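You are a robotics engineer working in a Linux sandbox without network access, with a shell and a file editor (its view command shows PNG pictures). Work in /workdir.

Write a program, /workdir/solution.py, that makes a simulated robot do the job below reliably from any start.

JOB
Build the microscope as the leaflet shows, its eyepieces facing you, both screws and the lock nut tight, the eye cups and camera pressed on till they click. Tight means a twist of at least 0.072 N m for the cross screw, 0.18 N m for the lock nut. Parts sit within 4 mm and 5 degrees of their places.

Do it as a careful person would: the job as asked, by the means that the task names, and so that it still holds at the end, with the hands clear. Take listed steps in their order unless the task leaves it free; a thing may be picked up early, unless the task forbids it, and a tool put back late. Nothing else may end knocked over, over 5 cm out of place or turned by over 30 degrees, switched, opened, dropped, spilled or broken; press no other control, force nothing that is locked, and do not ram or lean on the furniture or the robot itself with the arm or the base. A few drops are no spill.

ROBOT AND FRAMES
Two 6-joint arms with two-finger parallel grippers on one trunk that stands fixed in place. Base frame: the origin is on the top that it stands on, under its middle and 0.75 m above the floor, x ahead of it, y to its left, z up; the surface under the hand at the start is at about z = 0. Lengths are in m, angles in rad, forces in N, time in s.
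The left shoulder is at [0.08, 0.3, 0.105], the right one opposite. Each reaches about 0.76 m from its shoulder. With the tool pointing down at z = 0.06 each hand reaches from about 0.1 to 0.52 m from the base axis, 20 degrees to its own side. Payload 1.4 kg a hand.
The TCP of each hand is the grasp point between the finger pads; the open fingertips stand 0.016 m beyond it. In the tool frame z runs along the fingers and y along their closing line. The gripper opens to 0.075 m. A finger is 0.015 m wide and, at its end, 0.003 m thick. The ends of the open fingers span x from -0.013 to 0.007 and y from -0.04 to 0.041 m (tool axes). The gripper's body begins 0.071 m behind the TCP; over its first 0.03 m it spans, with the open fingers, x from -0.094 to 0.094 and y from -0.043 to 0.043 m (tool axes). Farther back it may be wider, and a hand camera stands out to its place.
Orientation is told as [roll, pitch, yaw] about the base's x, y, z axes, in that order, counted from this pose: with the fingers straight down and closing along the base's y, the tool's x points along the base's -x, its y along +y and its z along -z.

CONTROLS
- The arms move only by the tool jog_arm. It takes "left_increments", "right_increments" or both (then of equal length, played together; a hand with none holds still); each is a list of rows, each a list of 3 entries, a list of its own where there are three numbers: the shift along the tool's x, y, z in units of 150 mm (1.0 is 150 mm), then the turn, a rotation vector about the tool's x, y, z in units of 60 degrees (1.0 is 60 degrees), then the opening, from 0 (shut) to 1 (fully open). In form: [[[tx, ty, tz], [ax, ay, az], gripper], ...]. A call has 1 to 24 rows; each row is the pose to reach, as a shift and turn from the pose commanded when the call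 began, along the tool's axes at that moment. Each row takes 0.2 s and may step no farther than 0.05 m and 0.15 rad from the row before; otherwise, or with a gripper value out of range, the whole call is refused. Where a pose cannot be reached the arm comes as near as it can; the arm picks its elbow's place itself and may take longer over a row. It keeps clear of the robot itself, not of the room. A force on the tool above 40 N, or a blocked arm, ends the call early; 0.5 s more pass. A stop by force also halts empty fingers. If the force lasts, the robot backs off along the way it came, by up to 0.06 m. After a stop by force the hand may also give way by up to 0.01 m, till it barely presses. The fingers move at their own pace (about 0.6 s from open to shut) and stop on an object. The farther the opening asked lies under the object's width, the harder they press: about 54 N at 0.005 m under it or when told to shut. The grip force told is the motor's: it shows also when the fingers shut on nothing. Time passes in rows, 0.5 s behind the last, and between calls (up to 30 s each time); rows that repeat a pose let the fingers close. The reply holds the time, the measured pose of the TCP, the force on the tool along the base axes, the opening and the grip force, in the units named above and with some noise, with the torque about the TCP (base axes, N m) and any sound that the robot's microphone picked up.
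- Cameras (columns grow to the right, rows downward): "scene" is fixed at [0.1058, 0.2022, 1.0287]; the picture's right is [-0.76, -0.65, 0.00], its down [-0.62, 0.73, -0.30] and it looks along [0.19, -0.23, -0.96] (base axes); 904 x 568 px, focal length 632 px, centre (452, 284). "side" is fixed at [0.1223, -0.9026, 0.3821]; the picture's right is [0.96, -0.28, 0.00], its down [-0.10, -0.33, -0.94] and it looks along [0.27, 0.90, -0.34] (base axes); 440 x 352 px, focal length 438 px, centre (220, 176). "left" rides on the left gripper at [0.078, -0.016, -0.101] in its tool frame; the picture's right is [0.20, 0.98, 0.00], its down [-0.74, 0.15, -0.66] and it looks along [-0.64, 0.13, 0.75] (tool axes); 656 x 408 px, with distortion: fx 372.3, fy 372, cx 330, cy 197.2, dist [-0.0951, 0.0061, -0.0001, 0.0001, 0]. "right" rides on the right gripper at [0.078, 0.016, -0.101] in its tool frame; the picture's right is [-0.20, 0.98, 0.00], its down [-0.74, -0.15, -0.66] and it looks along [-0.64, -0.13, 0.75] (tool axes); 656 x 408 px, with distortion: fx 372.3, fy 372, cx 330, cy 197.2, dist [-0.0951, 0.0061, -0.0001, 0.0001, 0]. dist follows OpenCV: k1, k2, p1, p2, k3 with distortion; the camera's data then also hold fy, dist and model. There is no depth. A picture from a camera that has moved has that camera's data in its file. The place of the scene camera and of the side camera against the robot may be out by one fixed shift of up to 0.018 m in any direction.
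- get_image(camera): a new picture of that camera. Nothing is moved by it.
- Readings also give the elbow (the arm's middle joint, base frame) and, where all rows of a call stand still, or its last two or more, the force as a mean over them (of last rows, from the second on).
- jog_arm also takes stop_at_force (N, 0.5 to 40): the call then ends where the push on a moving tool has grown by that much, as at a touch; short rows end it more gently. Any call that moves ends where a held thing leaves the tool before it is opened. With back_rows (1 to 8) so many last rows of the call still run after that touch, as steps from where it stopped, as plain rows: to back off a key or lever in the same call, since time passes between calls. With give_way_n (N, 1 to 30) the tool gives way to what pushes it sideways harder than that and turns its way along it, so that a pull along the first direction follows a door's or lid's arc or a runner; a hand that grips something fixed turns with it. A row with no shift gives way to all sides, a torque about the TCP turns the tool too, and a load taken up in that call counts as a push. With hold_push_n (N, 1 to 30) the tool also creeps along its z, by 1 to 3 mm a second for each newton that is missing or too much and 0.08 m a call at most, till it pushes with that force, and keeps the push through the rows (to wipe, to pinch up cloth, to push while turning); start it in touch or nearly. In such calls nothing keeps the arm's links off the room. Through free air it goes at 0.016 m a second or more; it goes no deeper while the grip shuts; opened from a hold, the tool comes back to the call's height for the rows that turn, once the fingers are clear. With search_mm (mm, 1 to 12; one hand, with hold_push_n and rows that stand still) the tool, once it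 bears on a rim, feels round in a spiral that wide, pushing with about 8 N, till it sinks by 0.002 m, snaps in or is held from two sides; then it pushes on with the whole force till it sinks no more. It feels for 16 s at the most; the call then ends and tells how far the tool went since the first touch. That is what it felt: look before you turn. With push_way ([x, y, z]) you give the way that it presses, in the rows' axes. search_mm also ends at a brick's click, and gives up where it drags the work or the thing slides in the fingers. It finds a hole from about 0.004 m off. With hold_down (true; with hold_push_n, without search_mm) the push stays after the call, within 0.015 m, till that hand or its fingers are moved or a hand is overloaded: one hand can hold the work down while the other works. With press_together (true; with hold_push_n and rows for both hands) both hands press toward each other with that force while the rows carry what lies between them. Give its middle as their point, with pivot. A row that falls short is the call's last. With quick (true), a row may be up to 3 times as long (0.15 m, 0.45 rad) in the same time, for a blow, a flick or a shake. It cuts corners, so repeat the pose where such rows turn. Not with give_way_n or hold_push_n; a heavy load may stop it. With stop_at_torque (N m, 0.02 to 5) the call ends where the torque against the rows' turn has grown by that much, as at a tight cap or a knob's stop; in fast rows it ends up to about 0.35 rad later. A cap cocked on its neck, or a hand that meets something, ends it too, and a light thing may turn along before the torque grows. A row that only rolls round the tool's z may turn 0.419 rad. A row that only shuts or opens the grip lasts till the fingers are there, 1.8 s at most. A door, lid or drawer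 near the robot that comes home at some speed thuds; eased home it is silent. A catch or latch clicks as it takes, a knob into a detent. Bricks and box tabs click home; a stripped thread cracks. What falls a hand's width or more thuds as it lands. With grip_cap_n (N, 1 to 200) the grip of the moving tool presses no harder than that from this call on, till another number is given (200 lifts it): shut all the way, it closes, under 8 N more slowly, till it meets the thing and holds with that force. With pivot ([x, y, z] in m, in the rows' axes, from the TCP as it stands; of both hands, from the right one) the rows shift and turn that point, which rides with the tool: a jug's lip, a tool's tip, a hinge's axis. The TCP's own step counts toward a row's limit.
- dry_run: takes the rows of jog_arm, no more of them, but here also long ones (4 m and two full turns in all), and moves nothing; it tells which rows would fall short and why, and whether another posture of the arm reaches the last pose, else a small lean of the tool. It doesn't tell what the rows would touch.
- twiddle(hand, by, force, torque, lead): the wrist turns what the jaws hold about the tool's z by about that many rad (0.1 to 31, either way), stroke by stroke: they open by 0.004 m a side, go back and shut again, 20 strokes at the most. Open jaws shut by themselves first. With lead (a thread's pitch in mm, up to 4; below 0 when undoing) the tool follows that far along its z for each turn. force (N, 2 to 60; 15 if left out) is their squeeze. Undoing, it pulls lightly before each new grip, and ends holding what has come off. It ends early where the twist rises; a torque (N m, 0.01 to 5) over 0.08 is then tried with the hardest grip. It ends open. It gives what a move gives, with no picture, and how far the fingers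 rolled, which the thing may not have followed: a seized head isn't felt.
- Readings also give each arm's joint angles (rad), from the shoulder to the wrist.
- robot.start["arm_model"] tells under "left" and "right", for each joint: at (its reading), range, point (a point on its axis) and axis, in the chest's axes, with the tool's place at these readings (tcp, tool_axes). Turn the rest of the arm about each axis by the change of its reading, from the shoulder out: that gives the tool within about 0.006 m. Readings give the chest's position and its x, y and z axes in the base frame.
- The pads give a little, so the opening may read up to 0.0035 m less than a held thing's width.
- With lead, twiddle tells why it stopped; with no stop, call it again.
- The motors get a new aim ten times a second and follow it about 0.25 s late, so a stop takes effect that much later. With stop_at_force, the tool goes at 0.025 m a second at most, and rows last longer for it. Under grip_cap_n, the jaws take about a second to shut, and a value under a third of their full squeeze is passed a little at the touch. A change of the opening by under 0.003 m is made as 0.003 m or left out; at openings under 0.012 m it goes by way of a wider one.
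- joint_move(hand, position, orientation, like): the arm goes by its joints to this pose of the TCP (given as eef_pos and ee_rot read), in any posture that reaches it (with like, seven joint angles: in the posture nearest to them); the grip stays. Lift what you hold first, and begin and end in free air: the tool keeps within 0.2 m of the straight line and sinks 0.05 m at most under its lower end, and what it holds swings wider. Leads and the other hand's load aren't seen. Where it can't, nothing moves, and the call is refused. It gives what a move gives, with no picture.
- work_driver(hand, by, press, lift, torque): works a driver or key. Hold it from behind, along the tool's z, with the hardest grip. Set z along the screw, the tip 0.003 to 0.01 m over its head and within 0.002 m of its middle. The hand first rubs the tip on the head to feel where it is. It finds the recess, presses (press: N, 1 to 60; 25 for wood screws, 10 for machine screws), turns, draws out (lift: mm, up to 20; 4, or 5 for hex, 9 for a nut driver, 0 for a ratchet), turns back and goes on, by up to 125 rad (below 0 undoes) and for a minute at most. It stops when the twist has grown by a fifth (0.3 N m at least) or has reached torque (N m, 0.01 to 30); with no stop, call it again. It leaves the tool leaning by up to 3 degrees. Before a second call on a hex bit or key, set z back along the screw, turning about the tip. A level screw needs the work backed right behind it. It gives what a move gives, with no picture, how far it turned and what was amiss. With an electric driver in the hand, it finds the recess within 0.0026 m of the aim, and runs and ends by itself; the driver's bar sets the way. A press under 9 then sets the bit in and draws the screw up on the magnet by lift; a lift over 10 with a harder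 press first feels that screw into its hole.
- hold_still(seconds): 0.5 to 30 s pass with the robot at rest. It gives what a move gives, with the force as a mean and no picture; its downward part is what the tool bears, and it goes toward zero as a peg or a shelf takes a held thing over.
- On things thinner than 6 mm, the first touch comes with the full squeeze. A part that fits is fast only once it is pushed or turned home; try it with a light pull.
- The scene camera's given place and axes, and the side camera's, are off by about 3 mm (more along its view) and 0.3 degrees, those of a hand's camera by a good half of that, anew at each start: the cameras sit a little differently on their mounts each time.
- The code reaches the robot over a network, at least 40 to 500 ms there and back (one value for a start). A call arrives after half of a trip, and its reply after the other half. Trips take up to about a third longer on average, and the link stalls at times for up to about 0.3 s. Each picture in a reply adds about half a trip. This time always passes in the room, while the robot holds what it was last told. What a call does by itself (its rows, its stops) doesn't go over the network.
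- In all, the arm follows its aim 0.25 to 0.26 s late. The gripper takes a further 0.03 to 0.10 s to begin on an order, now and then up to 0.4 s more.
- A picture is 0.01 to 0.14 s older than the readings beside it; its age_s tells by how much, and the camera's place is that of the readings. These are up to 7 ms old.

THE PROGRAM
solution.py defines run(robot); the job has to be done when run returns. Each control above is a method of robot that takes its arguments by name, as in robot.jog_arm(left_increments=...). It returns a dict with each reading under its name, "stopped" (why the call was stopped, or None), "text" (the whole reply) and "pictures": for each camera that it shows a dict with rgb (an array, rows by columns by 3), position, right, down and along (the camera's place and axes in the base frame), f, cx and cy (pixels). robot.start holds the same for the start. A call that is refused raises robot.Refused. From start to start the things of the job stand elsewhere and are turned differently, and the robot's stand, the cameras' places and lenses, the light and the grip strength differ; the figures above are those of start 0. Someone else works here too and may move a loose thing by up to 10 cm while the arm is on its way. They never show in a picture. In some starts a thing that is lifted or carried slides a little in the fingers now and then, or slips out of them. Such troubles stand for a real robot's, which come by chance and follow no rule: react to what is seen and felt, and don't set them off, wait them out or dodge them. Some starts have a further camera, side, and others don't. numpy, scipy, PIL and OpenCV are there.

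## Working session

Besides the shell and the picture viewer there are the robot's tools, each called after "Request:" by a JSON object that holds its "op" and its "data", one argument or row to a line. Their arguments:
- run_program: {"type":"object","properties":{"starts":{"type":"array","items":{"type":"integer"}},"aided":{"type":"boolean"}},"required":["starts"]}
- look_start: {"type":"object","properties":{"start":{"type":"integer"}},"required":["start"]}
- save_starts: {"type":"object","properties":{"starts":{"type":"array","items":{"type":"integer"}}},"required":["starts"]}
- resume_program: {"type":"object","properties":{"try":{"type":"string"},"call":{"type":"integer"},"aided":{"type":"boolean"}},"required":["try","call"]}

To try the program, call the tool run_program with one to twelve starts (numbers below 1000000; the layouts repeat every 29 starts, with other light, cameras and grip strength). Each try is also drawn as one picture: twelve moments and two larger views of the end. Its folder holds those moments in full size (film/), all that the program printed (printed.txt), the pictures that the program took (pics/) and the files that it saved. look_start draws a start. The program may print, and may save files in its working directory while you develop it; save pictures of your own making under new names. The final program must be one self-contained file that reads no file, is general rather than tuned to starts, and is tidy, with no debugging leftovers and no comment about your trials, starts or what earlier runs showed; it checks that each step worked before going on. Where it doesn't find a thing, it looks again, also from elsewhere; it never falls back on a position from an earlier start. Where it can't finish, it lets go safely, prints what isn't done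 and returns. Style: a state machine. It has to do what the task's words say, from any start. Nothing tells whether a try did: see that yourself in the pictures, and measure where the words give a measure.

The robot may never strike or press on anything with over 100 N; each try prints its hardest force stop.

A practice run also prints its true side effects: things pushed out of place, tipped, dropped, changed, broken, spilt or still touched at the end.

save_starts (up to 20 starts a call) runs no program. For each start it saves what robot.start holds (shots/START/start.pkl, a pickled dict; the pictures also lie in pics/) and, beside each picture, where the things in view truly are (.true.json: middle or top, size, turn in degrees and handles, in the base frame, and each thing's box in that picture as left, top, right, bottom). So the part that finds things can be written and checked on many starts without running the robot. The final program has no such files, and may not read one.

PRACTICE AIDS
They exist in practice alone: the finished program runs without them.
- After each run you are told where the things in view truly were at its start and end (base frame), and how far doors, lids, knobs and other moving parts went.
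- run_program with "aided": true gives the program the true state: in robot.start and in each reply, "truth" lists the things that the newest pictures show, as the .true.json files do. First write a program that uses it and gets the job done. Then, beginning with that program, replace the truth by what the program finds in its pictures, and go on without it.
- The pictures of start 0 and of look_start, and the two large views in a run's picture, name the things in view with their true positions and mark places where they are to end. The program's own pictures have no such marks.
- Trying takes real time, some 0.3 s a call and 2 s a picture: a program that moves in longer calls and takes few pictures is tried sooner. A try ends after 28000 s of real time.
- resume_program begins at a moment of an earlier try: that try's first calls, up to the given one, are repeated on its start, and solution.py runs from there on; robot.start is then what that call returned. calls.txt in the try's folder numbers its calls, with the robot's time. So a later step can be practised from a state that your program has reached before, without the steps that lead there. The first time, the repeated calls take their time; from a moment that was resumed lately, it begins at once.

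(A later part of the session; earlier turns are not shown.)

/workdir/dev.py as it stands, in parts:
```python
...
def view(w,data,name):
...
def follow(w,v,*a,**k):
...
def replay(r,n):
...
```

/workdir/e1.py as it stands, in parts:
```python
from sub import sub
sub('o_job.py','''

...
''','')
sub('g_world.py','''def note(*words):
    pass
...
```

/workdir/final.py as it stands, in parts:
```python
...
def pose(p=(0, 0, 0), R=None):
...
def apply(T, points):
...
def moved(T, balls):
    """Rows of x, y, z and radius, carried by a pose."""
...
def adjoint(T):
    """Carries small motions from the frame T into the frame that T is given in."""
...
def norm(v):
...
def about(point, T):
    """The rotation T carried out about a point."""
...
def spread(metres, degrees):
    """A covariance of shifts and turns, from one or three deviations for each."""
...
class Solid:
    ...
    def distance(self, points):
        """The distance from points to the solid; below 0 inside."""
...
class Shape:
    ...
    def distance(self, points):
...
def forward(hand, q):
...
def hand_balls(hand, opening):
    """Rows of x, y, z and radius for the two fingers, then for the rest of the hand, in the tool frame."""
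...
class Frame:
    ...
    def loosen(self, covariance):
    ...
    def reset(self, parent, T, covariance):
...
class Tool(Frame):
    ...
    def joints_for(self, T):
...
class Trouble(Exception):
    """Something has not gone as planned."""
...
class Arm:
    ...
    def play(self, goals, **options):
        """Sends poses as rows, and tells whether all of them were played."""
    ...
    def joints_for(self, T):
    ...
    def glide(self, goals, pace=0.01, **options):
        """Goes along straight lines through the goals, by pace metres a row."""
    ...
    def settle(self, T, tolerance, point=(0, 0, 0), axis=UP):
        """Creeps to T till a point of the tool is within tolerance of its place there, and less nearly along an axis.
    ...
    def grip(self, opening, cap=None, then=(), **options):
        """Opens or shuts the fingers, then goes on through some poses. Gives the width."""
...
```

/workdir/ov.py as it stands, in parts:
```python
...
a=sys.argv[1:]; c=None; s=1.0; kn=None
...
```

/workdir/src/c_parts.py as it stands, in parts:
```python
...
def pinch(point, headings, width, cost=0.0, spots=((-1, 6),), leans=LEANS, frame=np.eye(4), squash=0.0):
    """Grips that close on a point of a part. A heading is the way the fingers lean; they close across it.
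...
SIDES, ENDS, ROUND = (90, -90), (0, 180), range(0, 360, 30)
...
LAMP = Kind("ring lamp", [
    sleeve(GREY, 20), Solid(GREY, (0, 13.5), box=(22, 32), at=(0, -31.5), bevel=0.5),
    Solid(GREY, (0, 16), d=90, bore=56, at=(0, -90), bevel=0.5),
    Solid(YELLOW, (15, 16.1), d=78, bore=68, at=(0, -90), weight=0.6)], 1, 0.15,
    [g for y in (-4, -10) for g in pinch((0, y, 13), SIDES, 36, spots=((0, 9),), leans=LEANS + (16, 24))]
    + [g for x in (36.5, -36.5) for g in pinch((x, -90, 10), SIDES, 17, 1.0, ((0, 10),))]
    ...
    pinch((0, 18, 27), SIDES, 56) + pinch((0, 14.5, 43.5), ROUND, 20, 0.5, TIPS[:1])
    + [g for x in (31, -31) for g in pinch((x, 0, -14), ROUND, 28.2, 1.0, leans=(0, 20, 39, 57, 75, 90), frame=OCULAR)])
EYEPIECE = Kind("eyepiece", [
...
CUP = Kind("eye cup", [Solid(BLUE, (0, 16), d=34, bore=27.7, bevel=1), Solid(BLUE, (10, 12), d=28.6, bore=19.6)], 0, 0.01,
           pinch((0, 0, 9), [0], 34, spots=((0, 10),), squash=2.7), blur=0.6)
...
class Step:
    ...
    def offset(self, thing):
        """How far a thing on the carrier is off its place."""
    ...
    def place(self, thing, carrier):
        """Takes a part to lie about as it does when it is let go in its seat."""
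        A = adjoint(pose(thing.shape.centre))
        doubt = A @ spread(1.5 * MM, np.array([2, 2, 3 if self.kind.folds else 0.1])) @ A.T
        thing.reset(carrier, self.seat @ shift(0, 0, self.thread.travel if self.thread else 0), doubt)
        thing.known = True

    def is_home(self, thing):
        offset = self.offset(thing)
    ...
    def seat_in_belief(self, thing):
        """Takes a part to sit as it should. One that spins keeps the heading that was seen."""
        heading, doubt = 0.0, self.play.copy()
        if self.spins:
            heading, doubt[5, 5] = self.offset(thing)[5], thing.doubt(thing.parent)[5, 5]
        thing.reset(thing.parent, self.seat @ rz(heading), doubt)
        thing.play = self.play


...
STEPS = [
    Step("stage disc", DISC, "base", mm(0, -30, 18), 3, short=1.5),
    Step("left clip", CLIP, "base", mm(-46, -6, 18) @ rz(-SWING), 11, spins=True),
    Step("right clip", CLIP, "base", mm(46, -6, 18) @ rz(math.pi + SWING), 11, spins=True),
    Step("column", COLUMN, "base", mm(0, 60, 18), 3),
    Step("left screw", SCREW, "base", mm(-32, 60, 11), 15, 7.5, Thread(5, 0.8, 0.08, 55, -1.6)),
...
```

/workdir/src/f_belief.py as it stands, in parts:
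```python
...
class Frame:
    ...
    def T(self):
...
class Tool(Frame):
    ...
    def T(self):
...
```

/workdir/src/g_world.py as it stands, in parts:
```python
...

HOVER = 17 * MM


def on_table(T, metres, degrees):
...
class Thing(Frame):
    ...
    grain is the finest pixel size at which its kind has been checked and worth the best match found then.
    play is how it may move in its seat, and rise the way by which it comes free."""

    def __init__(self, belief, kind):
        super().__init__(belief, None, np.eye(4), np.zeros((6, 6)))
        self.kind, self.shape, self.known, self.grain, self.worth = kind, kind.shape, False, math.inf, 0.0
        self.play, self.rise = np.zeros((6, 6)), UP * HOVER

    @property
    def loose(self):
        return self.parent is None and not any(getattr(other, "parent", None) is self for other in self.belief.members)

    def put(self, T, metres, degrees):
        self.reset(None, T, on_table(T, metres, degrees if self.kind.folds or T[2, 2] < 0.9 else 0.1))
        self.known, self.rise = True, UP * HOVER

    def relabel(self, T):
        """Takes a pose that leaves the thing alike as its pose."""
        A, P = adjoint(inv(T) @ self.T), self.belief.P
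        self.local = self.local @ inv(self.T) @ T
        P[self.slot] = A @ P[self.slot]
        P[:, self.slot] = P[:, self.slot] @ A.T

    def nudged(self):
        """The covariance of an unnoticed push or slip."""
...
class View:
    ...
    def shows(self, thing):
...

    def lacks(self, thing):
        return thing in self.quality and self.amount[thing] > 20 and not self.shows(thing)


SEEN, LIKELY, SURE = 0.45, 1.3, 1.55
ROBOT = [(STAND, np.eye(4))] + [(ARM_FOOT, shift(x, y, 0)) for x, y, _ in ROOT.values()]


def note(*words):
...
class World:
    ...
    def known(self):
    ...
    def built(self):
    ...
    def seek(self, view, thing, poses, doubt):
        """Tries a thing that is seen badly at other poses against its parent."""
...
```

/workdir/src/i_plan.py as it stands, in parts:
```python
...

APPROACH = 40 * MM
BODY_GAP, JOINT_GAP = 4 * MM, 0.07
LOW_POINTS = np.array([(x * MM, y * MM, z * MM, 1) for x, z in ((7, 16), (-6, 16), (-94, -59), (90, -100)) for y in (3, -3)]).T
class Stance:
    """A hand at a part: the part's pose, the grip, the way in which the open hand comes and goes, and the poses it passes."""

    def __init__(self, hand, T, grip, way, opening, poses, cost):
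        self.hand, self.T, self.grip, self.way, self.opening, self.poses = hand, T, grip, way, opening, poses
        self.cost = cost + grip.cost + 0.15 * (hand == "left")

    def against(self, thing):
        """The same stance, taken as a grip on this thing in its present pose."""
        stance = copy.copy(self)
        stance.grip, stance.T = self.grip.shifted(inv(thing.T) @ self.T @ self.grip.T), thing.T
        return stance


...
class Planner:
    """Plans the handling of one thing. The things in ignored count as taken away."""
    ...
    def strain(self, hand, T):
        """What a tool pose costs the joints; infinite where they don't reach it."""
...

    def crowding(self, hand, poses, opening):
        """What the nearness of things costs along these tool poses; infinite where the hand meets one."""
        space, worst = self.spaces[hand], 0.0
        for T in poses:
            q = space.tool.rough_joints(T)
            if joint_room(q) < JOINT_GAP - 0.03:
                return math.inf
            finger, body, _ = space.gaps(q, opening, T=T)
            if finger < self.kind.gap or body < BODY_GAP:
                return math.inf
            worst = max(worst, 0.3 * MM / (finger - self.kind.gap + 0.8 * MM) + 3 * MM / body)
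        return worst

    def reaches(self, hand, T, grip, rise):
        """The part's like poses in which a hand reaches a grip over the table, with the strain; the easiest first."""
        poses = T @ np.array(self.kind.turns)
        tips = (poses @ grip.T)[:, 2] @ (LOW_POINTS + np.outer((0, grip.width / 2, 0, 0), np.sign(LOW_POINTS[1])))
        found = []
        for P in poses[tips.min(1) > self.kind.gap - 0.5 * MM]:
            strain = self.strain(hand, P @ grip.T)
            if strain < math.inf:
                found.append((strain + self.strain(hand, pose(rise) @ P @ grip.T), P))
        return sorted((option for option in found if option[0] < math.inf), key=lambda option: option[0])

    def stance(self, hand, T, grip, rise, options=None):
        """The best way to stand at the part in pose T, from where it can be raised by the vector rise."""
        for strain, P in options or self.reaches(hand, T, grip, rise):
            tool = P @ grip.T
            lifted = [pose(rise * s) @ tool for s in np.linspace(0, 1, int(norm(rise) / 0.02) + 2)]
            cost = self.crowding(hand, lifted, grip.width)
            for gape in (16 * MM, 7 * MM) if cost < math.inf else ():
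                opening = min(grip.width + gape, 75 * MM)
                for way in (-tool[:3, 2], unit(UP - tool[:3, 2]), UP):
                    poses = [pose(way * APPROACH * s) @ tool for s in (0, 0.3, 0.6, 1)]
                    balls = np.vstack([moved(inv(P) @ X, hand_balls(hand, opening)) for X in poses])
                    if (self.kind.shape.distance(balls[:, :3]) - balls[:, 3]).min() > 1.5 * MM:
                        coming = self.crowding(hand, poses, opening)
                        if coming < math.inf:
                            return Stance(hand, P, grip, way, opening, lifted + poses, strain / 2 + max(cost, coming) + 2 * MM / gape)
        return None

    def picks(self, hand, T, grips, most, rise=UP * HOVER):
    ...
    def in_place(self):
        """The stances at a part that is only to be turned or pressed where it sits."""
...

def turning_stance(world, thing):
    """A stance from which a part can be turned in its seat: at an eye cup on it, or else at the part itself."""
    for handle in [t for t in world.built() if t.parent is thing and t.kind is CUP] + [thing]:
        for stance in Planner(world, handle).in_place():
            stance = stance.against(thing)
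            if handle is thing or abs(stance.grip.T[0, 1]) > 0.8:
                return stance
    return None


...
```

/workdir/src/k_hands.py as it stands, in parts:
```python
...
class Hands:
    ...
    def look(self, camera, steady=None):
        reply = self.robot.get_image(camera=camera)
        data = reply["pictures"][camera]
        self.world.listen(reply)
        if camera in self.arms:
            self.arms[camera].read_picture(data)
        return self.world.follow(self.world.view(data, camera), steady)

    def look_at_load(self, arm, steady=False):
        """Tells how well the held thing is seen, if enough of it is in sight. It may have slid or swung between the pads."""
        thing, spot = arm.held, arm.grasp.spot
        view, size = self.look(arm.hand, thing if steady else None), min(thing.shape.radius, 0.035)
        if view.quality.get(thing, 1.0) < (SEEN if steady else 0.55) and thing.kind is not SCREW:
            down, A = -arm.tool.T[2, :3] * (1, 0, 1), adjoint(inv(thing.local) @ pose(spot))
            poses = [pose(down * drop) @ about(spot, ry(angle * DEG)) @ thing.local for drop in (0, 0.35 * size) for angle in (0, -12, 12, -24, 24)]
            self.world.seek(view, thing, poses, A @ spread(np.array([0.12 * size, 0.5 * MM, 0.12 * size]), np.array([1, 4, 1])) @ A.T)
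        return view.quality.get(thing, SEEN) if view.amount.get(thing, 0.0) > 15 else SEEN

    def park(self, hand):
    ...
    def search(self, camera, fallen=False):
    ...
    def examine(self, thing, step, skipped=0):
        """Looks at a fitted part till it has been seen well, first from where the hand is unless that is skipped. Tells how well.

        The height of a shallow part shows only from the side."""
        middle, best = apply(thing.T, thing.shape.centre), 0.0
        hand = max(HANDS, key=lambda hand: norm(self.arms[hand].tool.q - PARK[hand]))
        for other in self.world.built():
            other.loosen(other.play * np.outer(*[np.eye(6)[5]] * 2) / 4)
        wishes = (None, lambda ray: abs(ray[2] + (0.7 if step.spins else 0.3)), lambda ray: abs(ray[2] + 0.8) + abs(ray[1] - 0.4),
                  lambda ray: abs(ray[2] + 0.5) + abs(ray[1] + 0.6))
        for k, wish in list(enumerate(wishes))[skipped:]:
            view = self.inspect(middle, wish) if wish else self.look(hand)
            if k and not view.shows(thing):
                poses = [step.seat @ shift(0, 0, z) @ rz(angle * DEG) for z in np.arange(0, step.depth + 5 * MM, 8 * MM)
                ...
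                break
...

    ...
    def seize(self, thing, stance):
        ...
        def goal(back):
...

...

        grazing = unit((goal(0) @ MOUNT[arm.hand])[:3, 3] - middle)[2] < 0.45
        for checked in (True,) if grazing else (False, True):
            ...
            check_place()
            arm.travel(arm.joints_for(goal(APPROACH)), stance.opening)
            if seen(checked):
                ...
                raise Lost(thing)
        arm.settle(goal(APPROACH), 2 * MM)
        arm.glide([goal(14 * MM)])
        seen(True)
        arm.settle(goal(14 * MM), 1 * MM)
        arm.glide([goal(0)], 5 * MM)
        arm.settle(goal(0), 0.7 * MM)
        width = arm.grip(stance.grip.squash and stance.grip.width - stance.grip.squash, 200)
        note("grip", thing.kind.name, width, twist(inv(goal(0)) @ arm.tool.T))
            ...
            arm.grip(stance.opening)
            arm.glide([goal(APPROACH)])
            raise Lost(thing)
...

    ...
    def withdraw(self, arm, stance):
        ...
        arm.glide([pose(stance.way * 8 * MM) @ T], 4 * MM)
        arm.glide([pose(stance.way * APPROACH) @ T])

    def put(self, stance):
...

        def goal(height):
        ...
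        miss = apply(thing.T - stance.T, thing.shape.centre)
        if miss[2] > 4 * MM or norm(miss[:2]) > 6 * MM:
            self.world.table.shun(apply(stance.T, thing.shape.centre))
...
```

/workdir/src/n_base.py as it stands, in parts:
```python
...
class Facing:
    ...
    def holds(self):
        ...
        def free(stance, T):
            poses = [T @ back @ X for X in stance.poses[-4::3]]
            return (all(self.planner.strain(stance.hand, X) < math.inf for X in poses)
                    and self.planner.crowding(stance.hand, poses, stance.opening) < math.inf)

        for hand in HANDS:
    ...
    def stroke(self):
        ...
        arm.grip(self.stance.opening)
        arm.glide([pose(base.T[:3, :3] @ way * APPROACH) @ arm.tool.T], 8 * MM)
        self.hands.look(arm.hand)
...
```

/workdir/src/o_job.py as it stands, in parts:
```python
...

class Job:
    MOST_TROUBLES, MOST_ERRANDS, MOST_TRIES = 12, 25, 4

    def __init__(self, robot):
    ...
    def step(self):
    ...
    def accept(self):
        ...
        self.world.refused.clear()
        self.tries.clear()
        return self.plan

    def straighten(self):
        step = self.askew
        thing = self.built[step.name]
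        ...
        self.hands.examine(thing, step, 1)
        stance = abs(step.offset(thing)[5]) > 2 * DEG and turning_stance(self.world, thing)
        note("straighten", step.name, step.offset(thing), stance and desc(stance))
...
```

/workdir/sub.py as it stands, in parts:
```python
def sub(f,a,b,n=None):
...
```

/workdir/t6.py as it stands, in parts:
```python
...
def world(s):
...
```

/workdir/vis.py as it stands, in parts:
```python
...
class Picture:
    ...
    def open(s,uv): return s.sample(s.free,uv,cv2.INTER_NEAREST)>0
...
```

View /workdir/v/a.png

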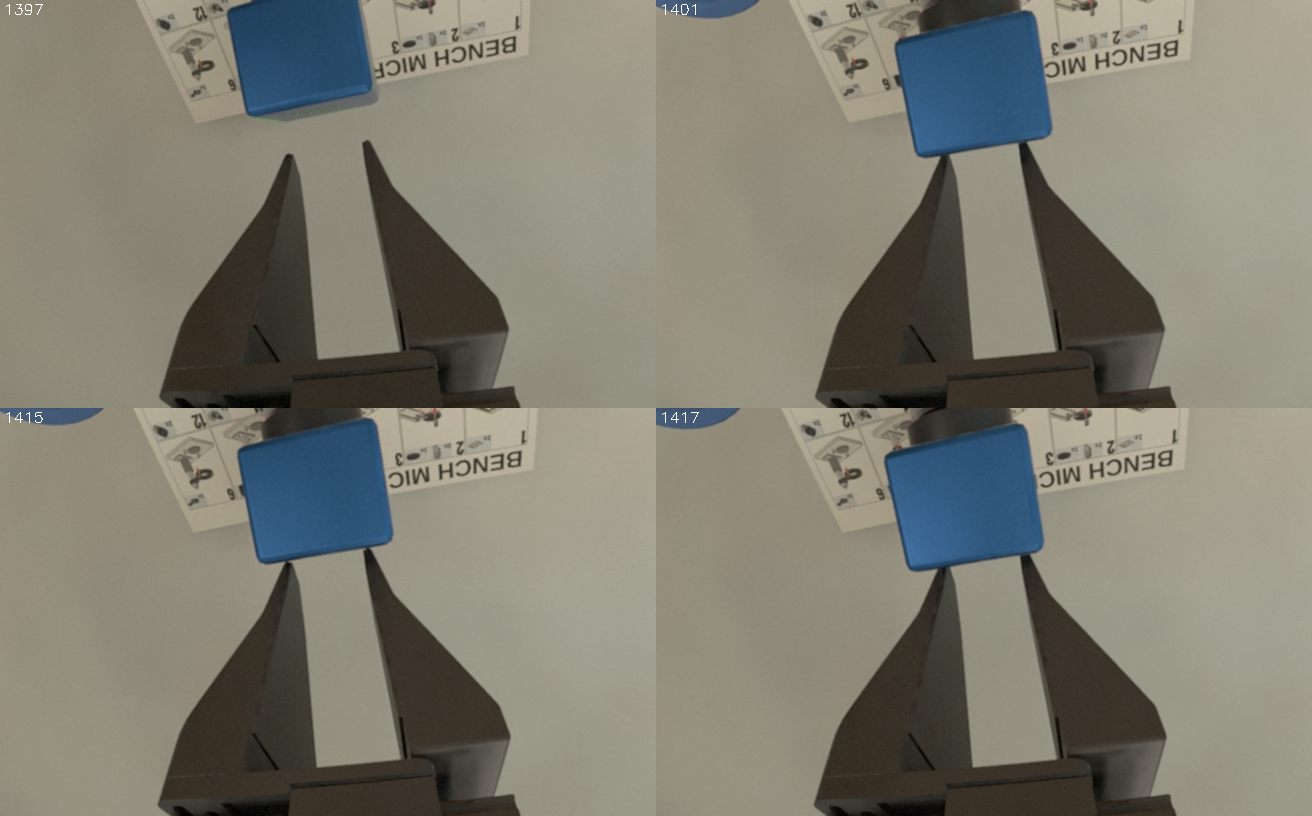

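```bash
cd /workdir; cat > t47.py <<'E'
from dev import *
r=sys.argv[1]
for n in sys.argv[2:]:
    w,d,name=replay(r,n); t=w.tools['right']; cam=[x for x in w.things if x.kind is CAMERA][0]
    raw=apply(forward('right',t.q),FINGERTIP); a=apply(inv(cam.T)@t.T,FINGERTIP); v=w.follow(w.view(d,name)); b=apply(inv(cam.T)@t.T,FINGERTIP)
    print(n,np.round(t.q,2),'raw',np.round(raw*1e3,1),'before',np.round(a*1e3,1),'after',np.round(b*1e3,1))
E
python3 t47.py 57_1 1397 1401 1412 1415 1417 1430 1432; grep -A12 "pressing" runs/057_start2/log.txt | grep -E "press|heard" | cut -c1-170
```

```text
1397 [-0.39 -0.35  1.47  1.09  0.31 -0.23] raw [ 354.5 -372.9  329.1] before [-0.5  4.1 62.8] after [-0.6  4.1 62.7]
1401 [-0.4  -0.38  1.58  0.99  0.32 -0.24] raw [ 362.3 -377.6  313.4] before [ 3.6 12.1 47. ] after [ 1.9 13.5 49.2]
1412 [-0.4  -0.35  1.47  1.09  0.31 -0.24] raw [ 353.6 -373.9  328.8] before [-0.6  3.5 62.1] after [-0.9  3.5 62.1]
1415 [-0.4  -0.37  1.57  1.    0.31 -0.24] raw [ 361.3 -376.4  314.3] before [ 2.6 10.8 47.4] after [ 1.6 12.6 49.6]
1417 [-0.39 -0.36  1.59  0.99  0.32 -0.24] raw [ 365.1 -375.2  306.9] before [ 0.1 16.4 42. ] after [-2.3 15.8 47.8]
1430 [-0.4  -0.38  1.58  1.    0.32 -0.25] raw [ 360.6 -376.2  313.2] before [ 2.4 10.6 46.3] after [ 0.6 12.3 49.7]
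1432 [-0.4  -0.36  1.58  0.99  0.32 -0.24] raw [ 365.1 -378.9  306.9] before [ 2.4 17.2 43.1] after [ 3.  17.6 47.8]
1344 pressing r c0.6 l33 w34 h45 z17 0.3538
1353 pressed 5 [0.2 0.4 1.2|0.0 -0.0 -0.0] [0.0138 0.0139 0.0136] [-0.252 -2.35 -0.194] [-6.2 3.1 8.5]
1354    ! heard: snap
1355 pressed 9 [0.2 0.4 1.2|-0.0 -0.0 -0.0] [2.02 6.21 1.88] [1.54 4.89 1.43] [-15.5 3 16.2]
1545 pressing r c0.6 l20 w34 h11 z18 0.2944
1553 pressed 5 [-0.7 0.8 1.7|0.6 1.0 -0.0] [0.0219 0.136 -0.000415] [-0.141 0.481 -0.211] [-7.3 -0.7 9.7]
1554    ! heard: snap
1555 pressed 9 [-0.8 0.8 1.7|0.5 1.0 -0.0] [0.382 -0.136 0.389] [0.693 0.776 0.545] [-18.5 -4.6 19.3]
1678 pressing r c0.4 l57 w40 h-3 z32 0.1109
1689 pressed 5 [0.1 -0.4 2.1|0.3 -0.1 -3.5] [-0.0109 -0.248 0.000177] [4.54 0.791 0.0429] [0.4 -0.2 10.3]
1690    ! heard: snap
1691 pressed 9 [0.1 -0.4 2.1|0.3 -0.1 -3.5] [-0.00116 -0.559 0.000625] [7.83 1.79 0.0736] [-0.1 -1.5 14.9]
```

```bash
cd /workdir; grep -E "^(81[0-9]|82[0-9]) " runs/057_start1/log.txt | grep -E "errand|grip" | cut -c1-150; grep -E "^9[678][0-9] " runs/057_start2/log.txt | grep -E "errand" | cut -c1-150; cat ov.py | head -30; python3 ov.py 57_1 828 838 -s 1; cp v/a.png v/b.png; python3 ov.py 57_2 989 992 -s 1; python3 -c "
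import cv2,numpy as np; cv2.imwrite('v/a.png',np.vstack([cv2.imread('v/b.png'),cv2.imread('v/a.png')]))"
```

```text
818 errand focus arm focus arm False r c0.4 l0 w66 h-65 z31 r c0.4 l0 w66 h0 z31 [0.266 -0.121]
825 grip focus arm 0.0658 [-0.2 -0.4 -0.3|-0.0 0.3 0.2]
972 errand binocular head binocular head True r c1.4 l20 w28 h8 z47 r c2.0 l20 w28 h20 z47 b0.5 [0.332 -0.157]
# ov.py RUN n1 n2 ... [-r raw] [-b before] [-c x,y,w,h] [-s scale] [-k kindname]: tile overlays
from dev import *
from vt import tile,gam
a=sys.argv[1:]; c=None; s=1.0; kn=None
if '-c' in a: c=list(map(int,a[a.index('-c')+1].split(',')))
if '-s' in a: s=float(a[a.index('-s')+1])
if '-k' in a: kn=a[a.index('-k')+1]
ns=[x for i,x in enumerate(a[1:],1) if x.isdigit() and a[i-1] not in('-s',)]; ims=[]
for n in ns:
    w,d,name=replay(a[0],n); v=w.view(d,name)
    if '-b' not in a: w.follow(v); print(n,brief(v))
    back=inv(v.camera.T); vis=[t for t in w.known() if v.picture.may_show(apply(back@t.T,t.shape.centre),t.shape.radius)]
    bodies=[(t.shape,back@t.T) for t in vis]; S=max(s,2)
    im=dv.draw(v.picture,bodies,S,ks=[] if '-r' in a else range(len(vis)),g=0.7)
    if kn:
        t=min((t for t in vis if kn in t.kind.name),key=lambda t:norm(apply(back@t.T,t.shape.centre))); uv=v.picture.project(apply(back@t.T,t.shape.centre)); W,H_=(c or [0,0,160,160])[2:]
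        cc=[int(max(0,uv[0]-W/2)),int(max(0,uv[1]-H_/2)),W,H_]
    else: cc=c
    if cc: im=im[int(S*cc[1]):int(S*(cc[1]+cc[3])),int(S*cc[0]):int(S*(cc[0]+cc[2]))]
    im=cv2.resize(im,None,fx=s/S,fy=s/S,interpolation=cv2.INTER_AREA); cv2.putText(im,n,(3,14),0,.5,(255,255,255)); ims.append(im)
tile(ims,min(len(ims),max(1,1400//ims[0].shape[1])),'v/a.png')
828 arm:352/0.09
838 arm:352/0.11
989 head:255/0.14 barre:246/0.65 base:65/0.92 lamp:153/0.82 camer:110/0.74 arm:104/0.60 eyepi:83/0.61 eyepi:74/0.66 space:19/0.02 colum:18/0.44
992 head:255/0.10
```

View /workdir/v/a.png

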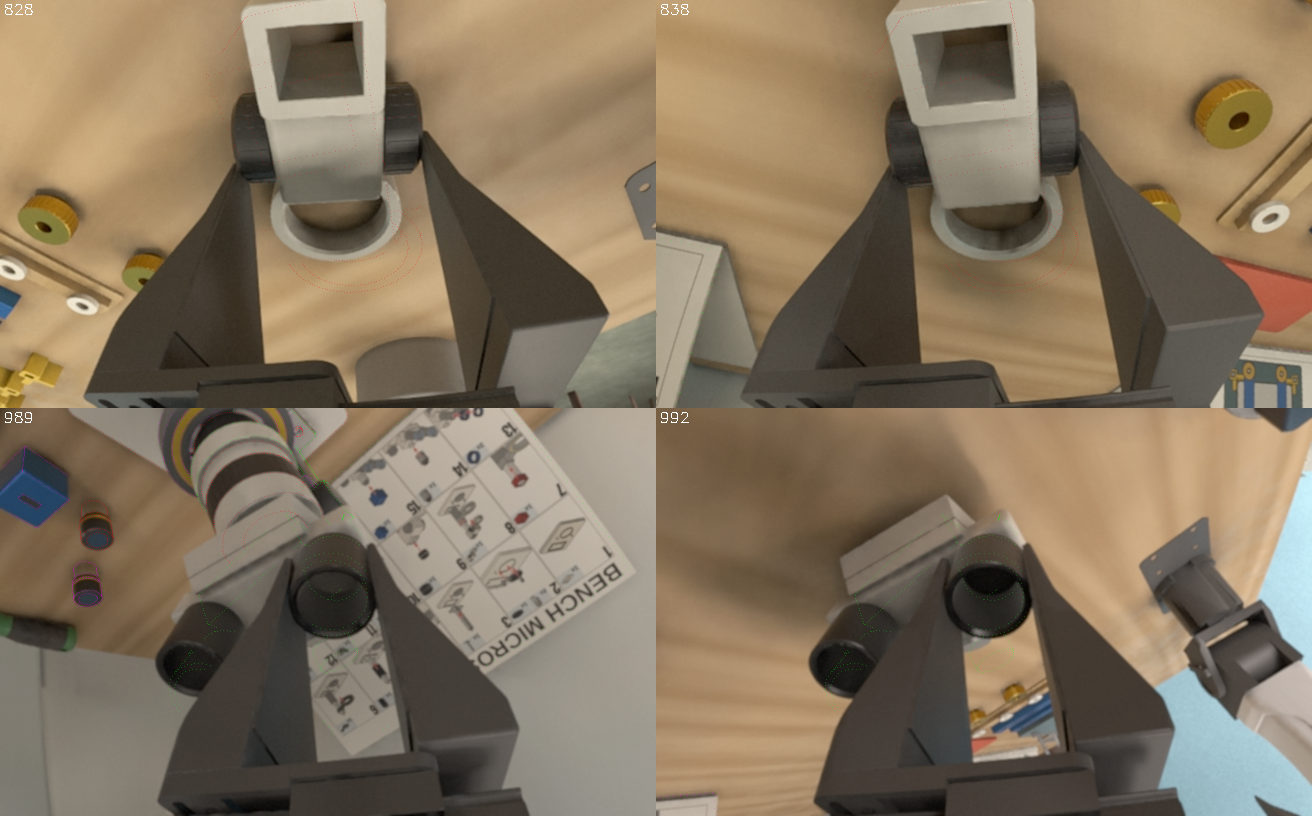

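```bash
cd /workdir; cat > t48.py <<'E'
from dev import *
for r,n in (('57_1',828),('57_1',833),('57_1',838),('57_2',989),('57_2',992),('57_1',1306),('57_1',716)):
  for drops,degs,sh in (((0,.35),(1,4,1),.12),((0,.25,.5),(3,5,3),.12),((0,.2,.4,.6),(4,6,4),.15)):
    w,d,name=replay(r,n); v=w.follow(w.view(d,name)); tool=w.tools[name]; thing=next(t for t in w.known() if t.parent is tool)
    spot=np.array([0,0,6*MM]); size=min(thing.shape.radius,.035); t0=time.process_time()
    down, A = -tool.T[2, :3] * (1, 0, 1), adjoint(inv(thing.local) @ pose(spot))
    poses = [pose(down * drop*size) @ about(spot, ry(angle * DEG)) @ thing.local for drop in drops for angle in (0, -12, 12, -24, 24)]
    print(r,n,end=' '); w.seek(v, thing, poses, A @ spread(np.array([sh * size, 0.5 * MM, sh * size]), np.array(degs)) @ A.T); print('      %.1fs'%(time.process_time()-t0),end='')
E
python3 t48.py 2>&1 | cut -c1-150
```

```text
57_1 828   sought focus arm 0.09214 0.1776 [0.0 0.0 0.0|0.0 0.0 0.0]
      0.8s57_1 828   sought focus arm 0.09214 0.7422 [4.9 6.5 -17.5|-0.5 0.9 -7.5]
      1.5s57_1 828   sought focus arm 0.09214 0.7426 [4.9 6.5 -17.4|-0.5 0.9 -7.5]
      2.6s57_1 833   sought focus arm 0.1277 0.405 [0.0 0.0 0.0|0.0 0.0 0.0]
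      0.8s57_1 833   sought focus arm 0.1277 0.7661 [4.8 6.5 -16.7|-0.8 0.1 -6.6]
      1.6s57_1 833   sought focus arm 0.1277 0.7642 [4.8 6.5 -16.6|-0.8 0.0 -6.7]
      2.6s57_1 838   sought focus arm 0.1127 0.6317 [3.5 7.5 -15.0|0.5 0.3 -4.8]
      0.9s57_1 838   sought focus arm 0.1127 0.7683 [4.3 7.7 -14.2|0.7 -0.4 -5.5]
      1.5s57_1 838   sought focus arm 0.1127 0.7684 [4.3 7.7 -14.2|0.7 -0.3 -5.5]
      2.4s57_2 989   sought binocular head 0.1365 0.3201 [0.0 0.0 0.0|0.0 0.0 0.0]
      0.7s57_2 989   sought binocular head 0.1365 0.391 [0.0 0.0 0.0|0.0 0.0 0.0]
      1.2s57_2 989   sought binocular head 0.1365 0.3967 [0.0 0.0 0.0|0.0 0.0 0.0]
      2.1s57_2 992   sought binocular head 0.09847 0.2745 [0.0 0.0 0.0|0.0 0.0 0.0]
      0.6s57_2 992   sought binocular head 0.09847 0.3774 [0.0 0.0 0.0|0.0 0.0 0.0]
      1.1s57_2 992   sought binocular head 0.09847 0.535 [0.0 0.0 0.0|0.0 0.0 0.0]
      1.9s57_1 1306   sought camera tube 0.3841 0.5461 [0.0 0.0 0.0|0.0 0.0 0.0]
      0.2s57_1 1306   sought camera tube 0.3841 0.5518 [-3.3 0.1 -3.4|0.6 11.5 -0.4]
      0.5s57_1 1306   sought camera tube 0.3841 0.5495 [0.0 0.0 0.0|0.0 0.0 0.0]
      0.5s57_1 716   sought ring lamp 0.4256 0.5843 [0.3 1.2 -0.4|4.5 -1.3 0.0]
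      0.9s57_1 716   sought ring lamp 0.4256 0.5751 [0.0 0.0 0.0|0.0 0.0 0.0]
      1.2s57_1 716   sought ring lamp 0.4256 0.5862 [0.1 0.7 0.0|3.8 -1.3 -0.1]
      2.8s
```

```bash
cd /workdir; cat > t49.py <<'E'
import re,glob,sys,collections
S=collections.defaultdict(list)
for f in sorted(sum((glob.glob(f'runs/{int(r):03d}_start*/log.txt') for r in sys.argv[1].split(',')),[])):
    tag=f[6:8]+'_'+f.split('start')[1].split('/')[0]; last=None
    for l in open(f):
        p=l.split()
        if len(p)>2 and p[1]=='result': last=l
        m=re.search(r'checkpoint (.*) next=(accept|turn|press)',l)
        if m and last:
            v=[float(x) for x in re.findall(r'-?[\d.]+',last.split('[')[1])]
            S[m[1]].append('%s:%.1f/%.1f/%.1f'%(tag[3:],(v[0]**2+v[1]**2)**.5,v[2],(v[3]**2+v[4]**2)**.5)); last=None
for k,v in S.items(): print(k,' '.join(v))
E
python3 t49.py 55,57
```

```text
stage disc 1:6.4/1.4/3.3 2:4.7/2.1/2.9 3:1.6/1.5/1.6 4:4.8/2.1/2.6 1:0.9/-0.1/1.5 2:0.7/-0.4/0.2 23:1.1/0.2/1.2 3:1.9/1.7/1.9 4:0.9/0.1/0.6 7:2.4/0.3/1.5
left clip 1:0.3/0.2/0.3 2:0.2/0.1/0.4 3:0.2/0.7/1.2 4:0.1/-0.0/0.4 1:0.2/0.1/0.4 2:0.3/0.1/0.5 23:0.4/0.5/0.6 3:0.1/0.2/1.0 4:0.3/-0.1/0.2 7:0.2/0.1/0.6
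right clip 1:0.2/-0.0/0.6 2:0.7/1.3/0.3 3:0.2/-0.1/1.0 4:0.1/0.7/0.9 1:0.3/-0.2/0.6 2:0.5/1.2/0.6 23:0.4/-0.9/1.1 3:0.5/0.0/1.3 4:0.6/1.0/0.3 7:0.3/-0.1/1.2
column 1:0.3/-0.3/0.1 2:0.1/-0.4/0.1 3:0.4/1.1/0.1 4:0.1/-0.1/0.0 1:0.1/-0.5/0.1 2:0.2/-0.5/0.1 23:0.2/-0.1/0.2 3:0.2/1.0/0.1 4:0.1/0.1/0.0
left screw 1:0.3/3.9/0.2 2:0.1/4.9/0.2 2:0.0/0.0/0.0 2:0.0/-0.1/0.0 2:0.0/-0.3/0.0 2:0.0/-0.2/0.0 2:0.0/0.0/0.0 2:0.0/-0.3/0.0 2:0.0/-0.1/0.0 2:0.0/0.0/0.0 2:0.0/-0.0/0.0 2:0.0/0.0/0.0 2:0.0/-0.2/0.0 3:0.2/4.6/0.1 4:0.1/4.8/0.0 4:0.0/0.0/0.0 4:0.0/-0.0/0.0 4:0.0/-0.2/0.0 4:0.0/-0.0/0.0 1:0.5/5.1/0.1 1:0.0/-0.3/0.0 2:0.1/5.2/0.2 2:0.0/-0.1/0.0 23:0.3/5.0/0.1 23:0.0/0.3/0.0 3:0.1/5.1/0.1 3:0.0/-0.1/0.0 4:0.1/4.8/0.1 4:0.0/-0.3/0.0
right screw 4:0.2/5.6/0.2 1:0.4/5.0/0.1 1:0.0/-0.3/0.0 2:0.6/4.8/0.2 2:0.0/-0.3/0.0 23:0.6/4.7/0.2 23:0.0/-0.3/0.0 3:0.4/5.1/0.1 3:0.0/0.4/0.0 4:0.9/4.6/0.3 4:0.0/-0.3/0.0
long spacer 1:1.7/-0.2/0.2 2:1.4/0.0/0.3 23:0.3/0.4/0.4 3:1.1/0.2/0.2 4:1.8/0.1/1.5
ring lamp 1:0.1/-0.1/1.3 2:1.0/-0.4/1.6 23:0.2/-0.1/1.2 3:0.7/-0.3/1.3 4:0.5/-0.0/1.3
short spacer 1:0.6/-0.8/0.5 2:0.4/-0.7/0.2 23:0.4/0.4/0.1 3:0.2/-0.3/0.6 4:0.2/0.0/0.0
focus arm 1:0.8/0.2/1.0 2:1.0/0.1/1.1 23:2.4/-4.7/2.0 3:0.1/0.1/0.4 4:0.4/0.5/1.1
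lock nut 1:0.4/7.4/1.0 1:0.0/-0.2/0.0 2:2.0/7.1/1.5 2:0.0/-1.1/0.0 23:1.1/7.4/1.6 23:0.0/0.0/0.0 4:0.8/7.5/1.0 4:0.0/-0.2/0.0
zoom barrel 1:1.0/-0.2/0.5 2:0.6/0.8/0.3 23:1.4/0.4/0.9 4:0.5/-0.2/1.1
binocular head 1:0.5/0.2/0.7 2:1.1/0.1/0.4 23:1.1/0.1/0.6 4:0.4/-0.5/0.4
left eyepiece 1:0.2/-0.8/0.9 2:0.9/-0.5/0.1 23:0.4/-0.3/0.6 4:0.3/0.5/0.7
right eyepiece 1:0.1/0.2/0.5 2:1.3/-0.2/1.7
left eye cup 1:0.1/1.2/0.2 1:0.3/1.2/0.3 2:0.4/1.3/0.1 2:0.2/0.2/0.0
right eye cup 1:0.4/1.4/0.5 1:0.6/1.1/0.3 2:1.2/1.9/1.8 2:0.2/3.2/0.9
camera tube 1:0.3/0.1/0.5 2:0.3/-0.7/0.3
camera 1:0.2/-0.4/0.8 1:0.3/1.2/0.3 1:0.4/1.0/0.2 1:0.4/1.0/0.2 1:0.5/2.0/0.3 2:0.5/3.1/0.8 2:0.9/0.9/0.4
```

```bash
cd /workdir; python3 - <<'E'
from sub import sub
# standoff
sub('i_plan.py','''APPROACH = 40 * MM
''','''STANDOFFS = (40 * MM, 55 * MM, 70 * MM)
''')
sub('i_plan.py','''the way in which the open hand comes and goes, and the poses it passes."""

    def __init__(self, hand, T, grip, way, opening, poses, cost):
        self.hand, self.T, self.grip, self.way, self.opening, self.poses = hand, T, grip, way, opening, poses
''','''the way and length by which the open hand comes and goes, and its poses."""

    def __init__(self, hand, T, grip, way, standoff, opening, poses, cost):
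        self.hand, self.T, self.grip, self.way, self.standoff, self.opening, self.poses = hand, T, grip, way, standoff, opening, poses
''')
sub('i_plan.py','''    def crowding(self, hand, poses, opening):''','''    def crowding(self, hand, poses, opening, margin=0.0):''')
sub('i_plan.py','''            if finger < self.kind.gap or body < BODY_GAP:''','''            if finger < max(self.kind.gap, margin or -1.0) or body < max(BODY_GAP, margin):''')
sub('i_plan.py','''                    poses = [pose(way * APPROACH * s) @ tool for s in (0, 0.3, 0.6, 1)]
                    balls = np.vstack([moved(inv(P) @ X, hand_balls(hand, opening)) for X in poses])
                    if (self.kind.shape.distance(balls[:, :3]) - balls[:, 3]).min() > 1.5 * MM:
                        coming = self.crowding(hand, poses, opening)
                        if coming < math.inf:
                            return Stance(hand, P, grip, way, opening, lifted + poses, strain / 2 + max(cost, coming) + 2 * MM / gape)
        return None
''','''                    standoff, poses, coming = self.approach(hand, P, tool, way, opening)
                    if coming < math.inf:
                        return Stance(hand, P, grip, way, standoff, opening, lifted + poses, strain / 2 + max(cost, coming) + 2 * MM / gape)
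        return None

    def approach(self, hand, P, tool, way, opening):
        """The length, poses and cost of a straight way from the part to where the open hand has room to arrive."""
        def gap(X):
            balls = moved(inv(P) @ X, hand_balls(hand, opening))
            return (self.kind.shape.distance(balls[:, :3]) - balls[:, 3]).min()

        for standoff in STANDOFFS:
            poses = [pose(way * standoff * s) @ tool for s in (0, 0.3, 0.6, 1)]
            if gap(poses[-1]) > 11 * MM:
                cost = self.crowding(hand, poses, opening) if all(gap(X) > 1.5 * MM for X in poses[:-1]) else math.inf
                if cost == math.inf or self.crowding(hand, poses[-1:], opening, 7 * MM) < math.inf:
                    return standoff, poses, cost
        return 0.0, [], math.inf
''')
sub('i_plan.py','''def turning_stance(world, thing):
    """A stance from which a part can be turned in its seat: at an eye cup on it, or else at the part itself."""
    for handle in [t for t in world.built() if t.parent is thing and t.kind is CUP] + [thing]:
        for stance in Planner(world, handle).in_place():
            stance = stance.against(thing)
            if handle is thing or abs(stance.grip.T[0, 1]) > 0.8:
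                return stance
    return None
''','''def turning_stance(world, thing, angle):
    """A stance from which a part can be turned in its seat: at the part itself, or at an eye cup on it."""
    riders = [t for t in world.built() if t.parent is thing]
    later = Planner(world, thing, riders)
    for handle in [t for t in riders if t.kind is CUP] + [thing]:
        for stance in Planner(world, handle).in_place():
            stance = stance.against(thing)
            poses = [thing.T @ rz(angle * s) @ inv(thing.T) @ X for s in (0.5, 1.1) for X in stance.poses[-4::3]]
            if (handle is thing or abs(stance.grip.T[0, 1]) > 0.8) and later.allows(stance, poses):
                return stance
    return None
''')
sub('i_plan.py','''    def reaches(self, hand, T, grip, rise):''','''    def allows(self, stance, poses):
        """Whether the open hand of a stance reaches these tool poses and has room there."""
        return all(self.strain(stance.hand, T) < math.inf for T in poses) and self.crowding(stance.hand, poses, stance.opening) < math.inf

    def reaches(self, hand, T, grip, rise):''')
sub('n_base.py','''            poses = [T @ back @ X for X in stance.poses[-4::3]]
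            return (all(self.planner.strain(stance.hand, X) < math.inf for X in poses)
                    and self.planner.crowding(stance.hand, poses, stance.opening) < math.inf)
''','''            return self.planner.allows(stance, [T @ back @ X for X in stance.poses[-4::3]])
''')
sub('n_base.py','''@ way * APPROACH)''','''@ way * self.stance.standoff)''')
sub('c_parts.py','''pinch((x, 0, -14), ROUND, 28.2, 1.0,''','''pinch((x, 0, -14), ROUND, 28.2, 2.5,''')
# hands
sub('k_hands.py','''        return self.world.follow(self.world.view(data, camera), steady)
''','''        view = self.world.follow(self.world.view(data, camera), steady)
        for thing in self.world.built():
            if thing.spins and view.lacks(thing):
                self.world.seek(view, thing, [thing.local @ rz(a * DEG) for a in (-6, 6, -14, 14, -24, 24, -36, 36)], thing.spin())
        return view
''')
sub('g_world.py','''    def put(self, T, metres, degrees):''','''    @property
    def spins(self):
        return self.play[5, 5] > (2 * DEG) ** 2

    def spin(self):
        """The covariance of an unnoticed turn in its seat."""
        return np.diag(np.eye(6)[5] * self.play[5, 5])

    def put(self, T, metres, degrees):''')
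sub('k_hands.py','''        """Tells how well the held thing is seen, if enough of it is in sight. It may have slid or swung between the pads."""''','''        """Looks at the held thing, which may have slid or swung between the pads."""''')
sub('k_hands.py','''            poses = [pose(down * drop) @ about(spot, ry(angle * DEG)) @ thing.local for drop in (0, 0.35 * size) for angle in (0, -12, 12, -24, 24)]
            self.world.seek(view, thing, poses, A @ spread(np.array([0.12 * size, 0.5 * MM, 0.12 * size]), np.array([1, 4, 1])) @ A.T)
        return view.quality.get(thing, SEEN) if view.amount.get(thing, 0.0) > 15 else SEEN
''','''            poses = [pose(down * drop * size) @ about(spot, ry(angle * DEG)) @ thing.local
                     for drop in (0, 0.25, 0.5) for angle in (0, -12, 12, -24, 24)]
            self.world.seek(view, thing, poses, A @ spread(np.array([0.12 * size, 0.5 * MM, 0.12 * size]), np.array([3, 5, 3])) @ A.T)
        return view
''')
sub('g_world.py','''    def lacks(self, thing):
        return thing in self.quality and self.amount[thing] > 20 and not self.shows(thing)
''','''    def lacks(self, thing, quality=SEEN):
        return thing in self.quality and self.amount[thing] > 20 and self.quality[thing] <= quality
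''')
sub('g_world.py','''

SEEN, LIKELY, SURE = 0.45, 1.3, 1.55
''','''

''')
sub('g_world.py','''HOVER = 17 * MM
''','''HOVER = 17 * MM
SEEN, LIKELY, SURE = 0.45, 1.3, 1.55
''')
sub('k_hands.py','''        for other in self.world.built():
            other.loosen(other.play * np.outer(*[np.eye(6)[5]] * 2) / 4)
''','''        for other in (thing, thing.parent):
            other.loosen(other.spin() / 4)
''')
sub('c_parts.py','''        thing.known = True

    def is_home''','''        thing.known, thing.play = True, self.play

    def is_home''')
sub('c_parts.py','''        thing.reset(thing.parent, self.seat @ rz(heading), doubt)
        thing.play = self.play
''','''        thing.reset(thing.parent, self.seat @ rz(heading), doubt)
''')
sub('k_hands.py','''        grazing = unit''','''        def reach(back, tolerance):
            arm.settle(goal(back), tolerance)
            if norm((goal(back) - arm.tool.T)[:3, 3]) > tolerance + 3 * MM:
                self.world.refused.append((arm.hand, arm.joints_for(goal(0))))
                arm.glide([goal(stance.standoff)])
                raise Trouble("the hand does not come to the %s" % thing.kind.name)

        grazing = unit''')
sub('k_hands.py','''goal(APPROACH)), stance.opening)''','''goal(stance.standoff)), stance.opening)''')
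sub('k_hands.py','''        arm.settle(goal(APPROACH), 2 * MM)
''','''        reach(stance.standoff, 2 * MM)
''')
sub('k_hands.py','''        arm.settle(goal(14 * MM), 1 * MM)
''','''        reach(14 * MM, 1 * MM)
''')
sub('k_hands.py','''        arm.settle(goal(0), 0.7 * MM)
''','''        reach(0, 0.7 * MM)
''')
sub('k_hands.py','''            arm.glide([goal(APPROACH)])''','''            arm.glide([goal(stance.standoff)])''')
sub('k_hands.py','''stance.way * APPROACH''','''stance.way * stance.standoff''')
sub('k_hands.py','''norm(miss[:2]) > 6 * MM''','''norm(miss[:2]) > 12 * MM''')
sub('o_job.py','''turning_stance(self.world, thing)''','''turning_stance(self.world, thing, -step.offset(thing)[5])''')
sub('o_job.py','''        self.tries.clear()
        return self.plan
''','''        self.tries.clear()
        for other in self.built.values() if self.step is SHADING_STEP else ():
            other.loosen(other.spin())
        return self.plan
''')
sub('o_job.py','''

class Job:''','''
SHADING_STEP = next(step for step in STEPS if step.kind is LAMP)


class Job:''')
E
grep -n "APPROACH\|\.play\b" src/*.py | grep -v "arm.play\|self.play(" | cut -c1-160
```

```text
src/c_parts.py:146:        self.play = spread(0.25 * MM, np.array([0.3, 0.3, 4 if spins else 0.7 if kind.folds else 0.1]))
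src/c_parts.py:157:        thing.known, thing.play = True, self.play
src/c_parts.py:165:        heading, doubt = 0.0, self.play.copy()
src/g_world.py:30:        self.play, self.rise = np.zeros((6, 6)), UP * HOVER
src/g_world.py:38:        return self.play[5, 5] > (2 * DEG) ** 2
src/g_world.py:42:        return np.diag(np.eye(6)[5] * self.play[5, 5])
src/l_fit.py:36:        self.carrier.loosen(self.carrier.play / 2)
src/l_fit.py:168:        head.loosen(head.play / 2)
src/n_base.py:75:        self.column.reset(base, seat, self.column.play)
```

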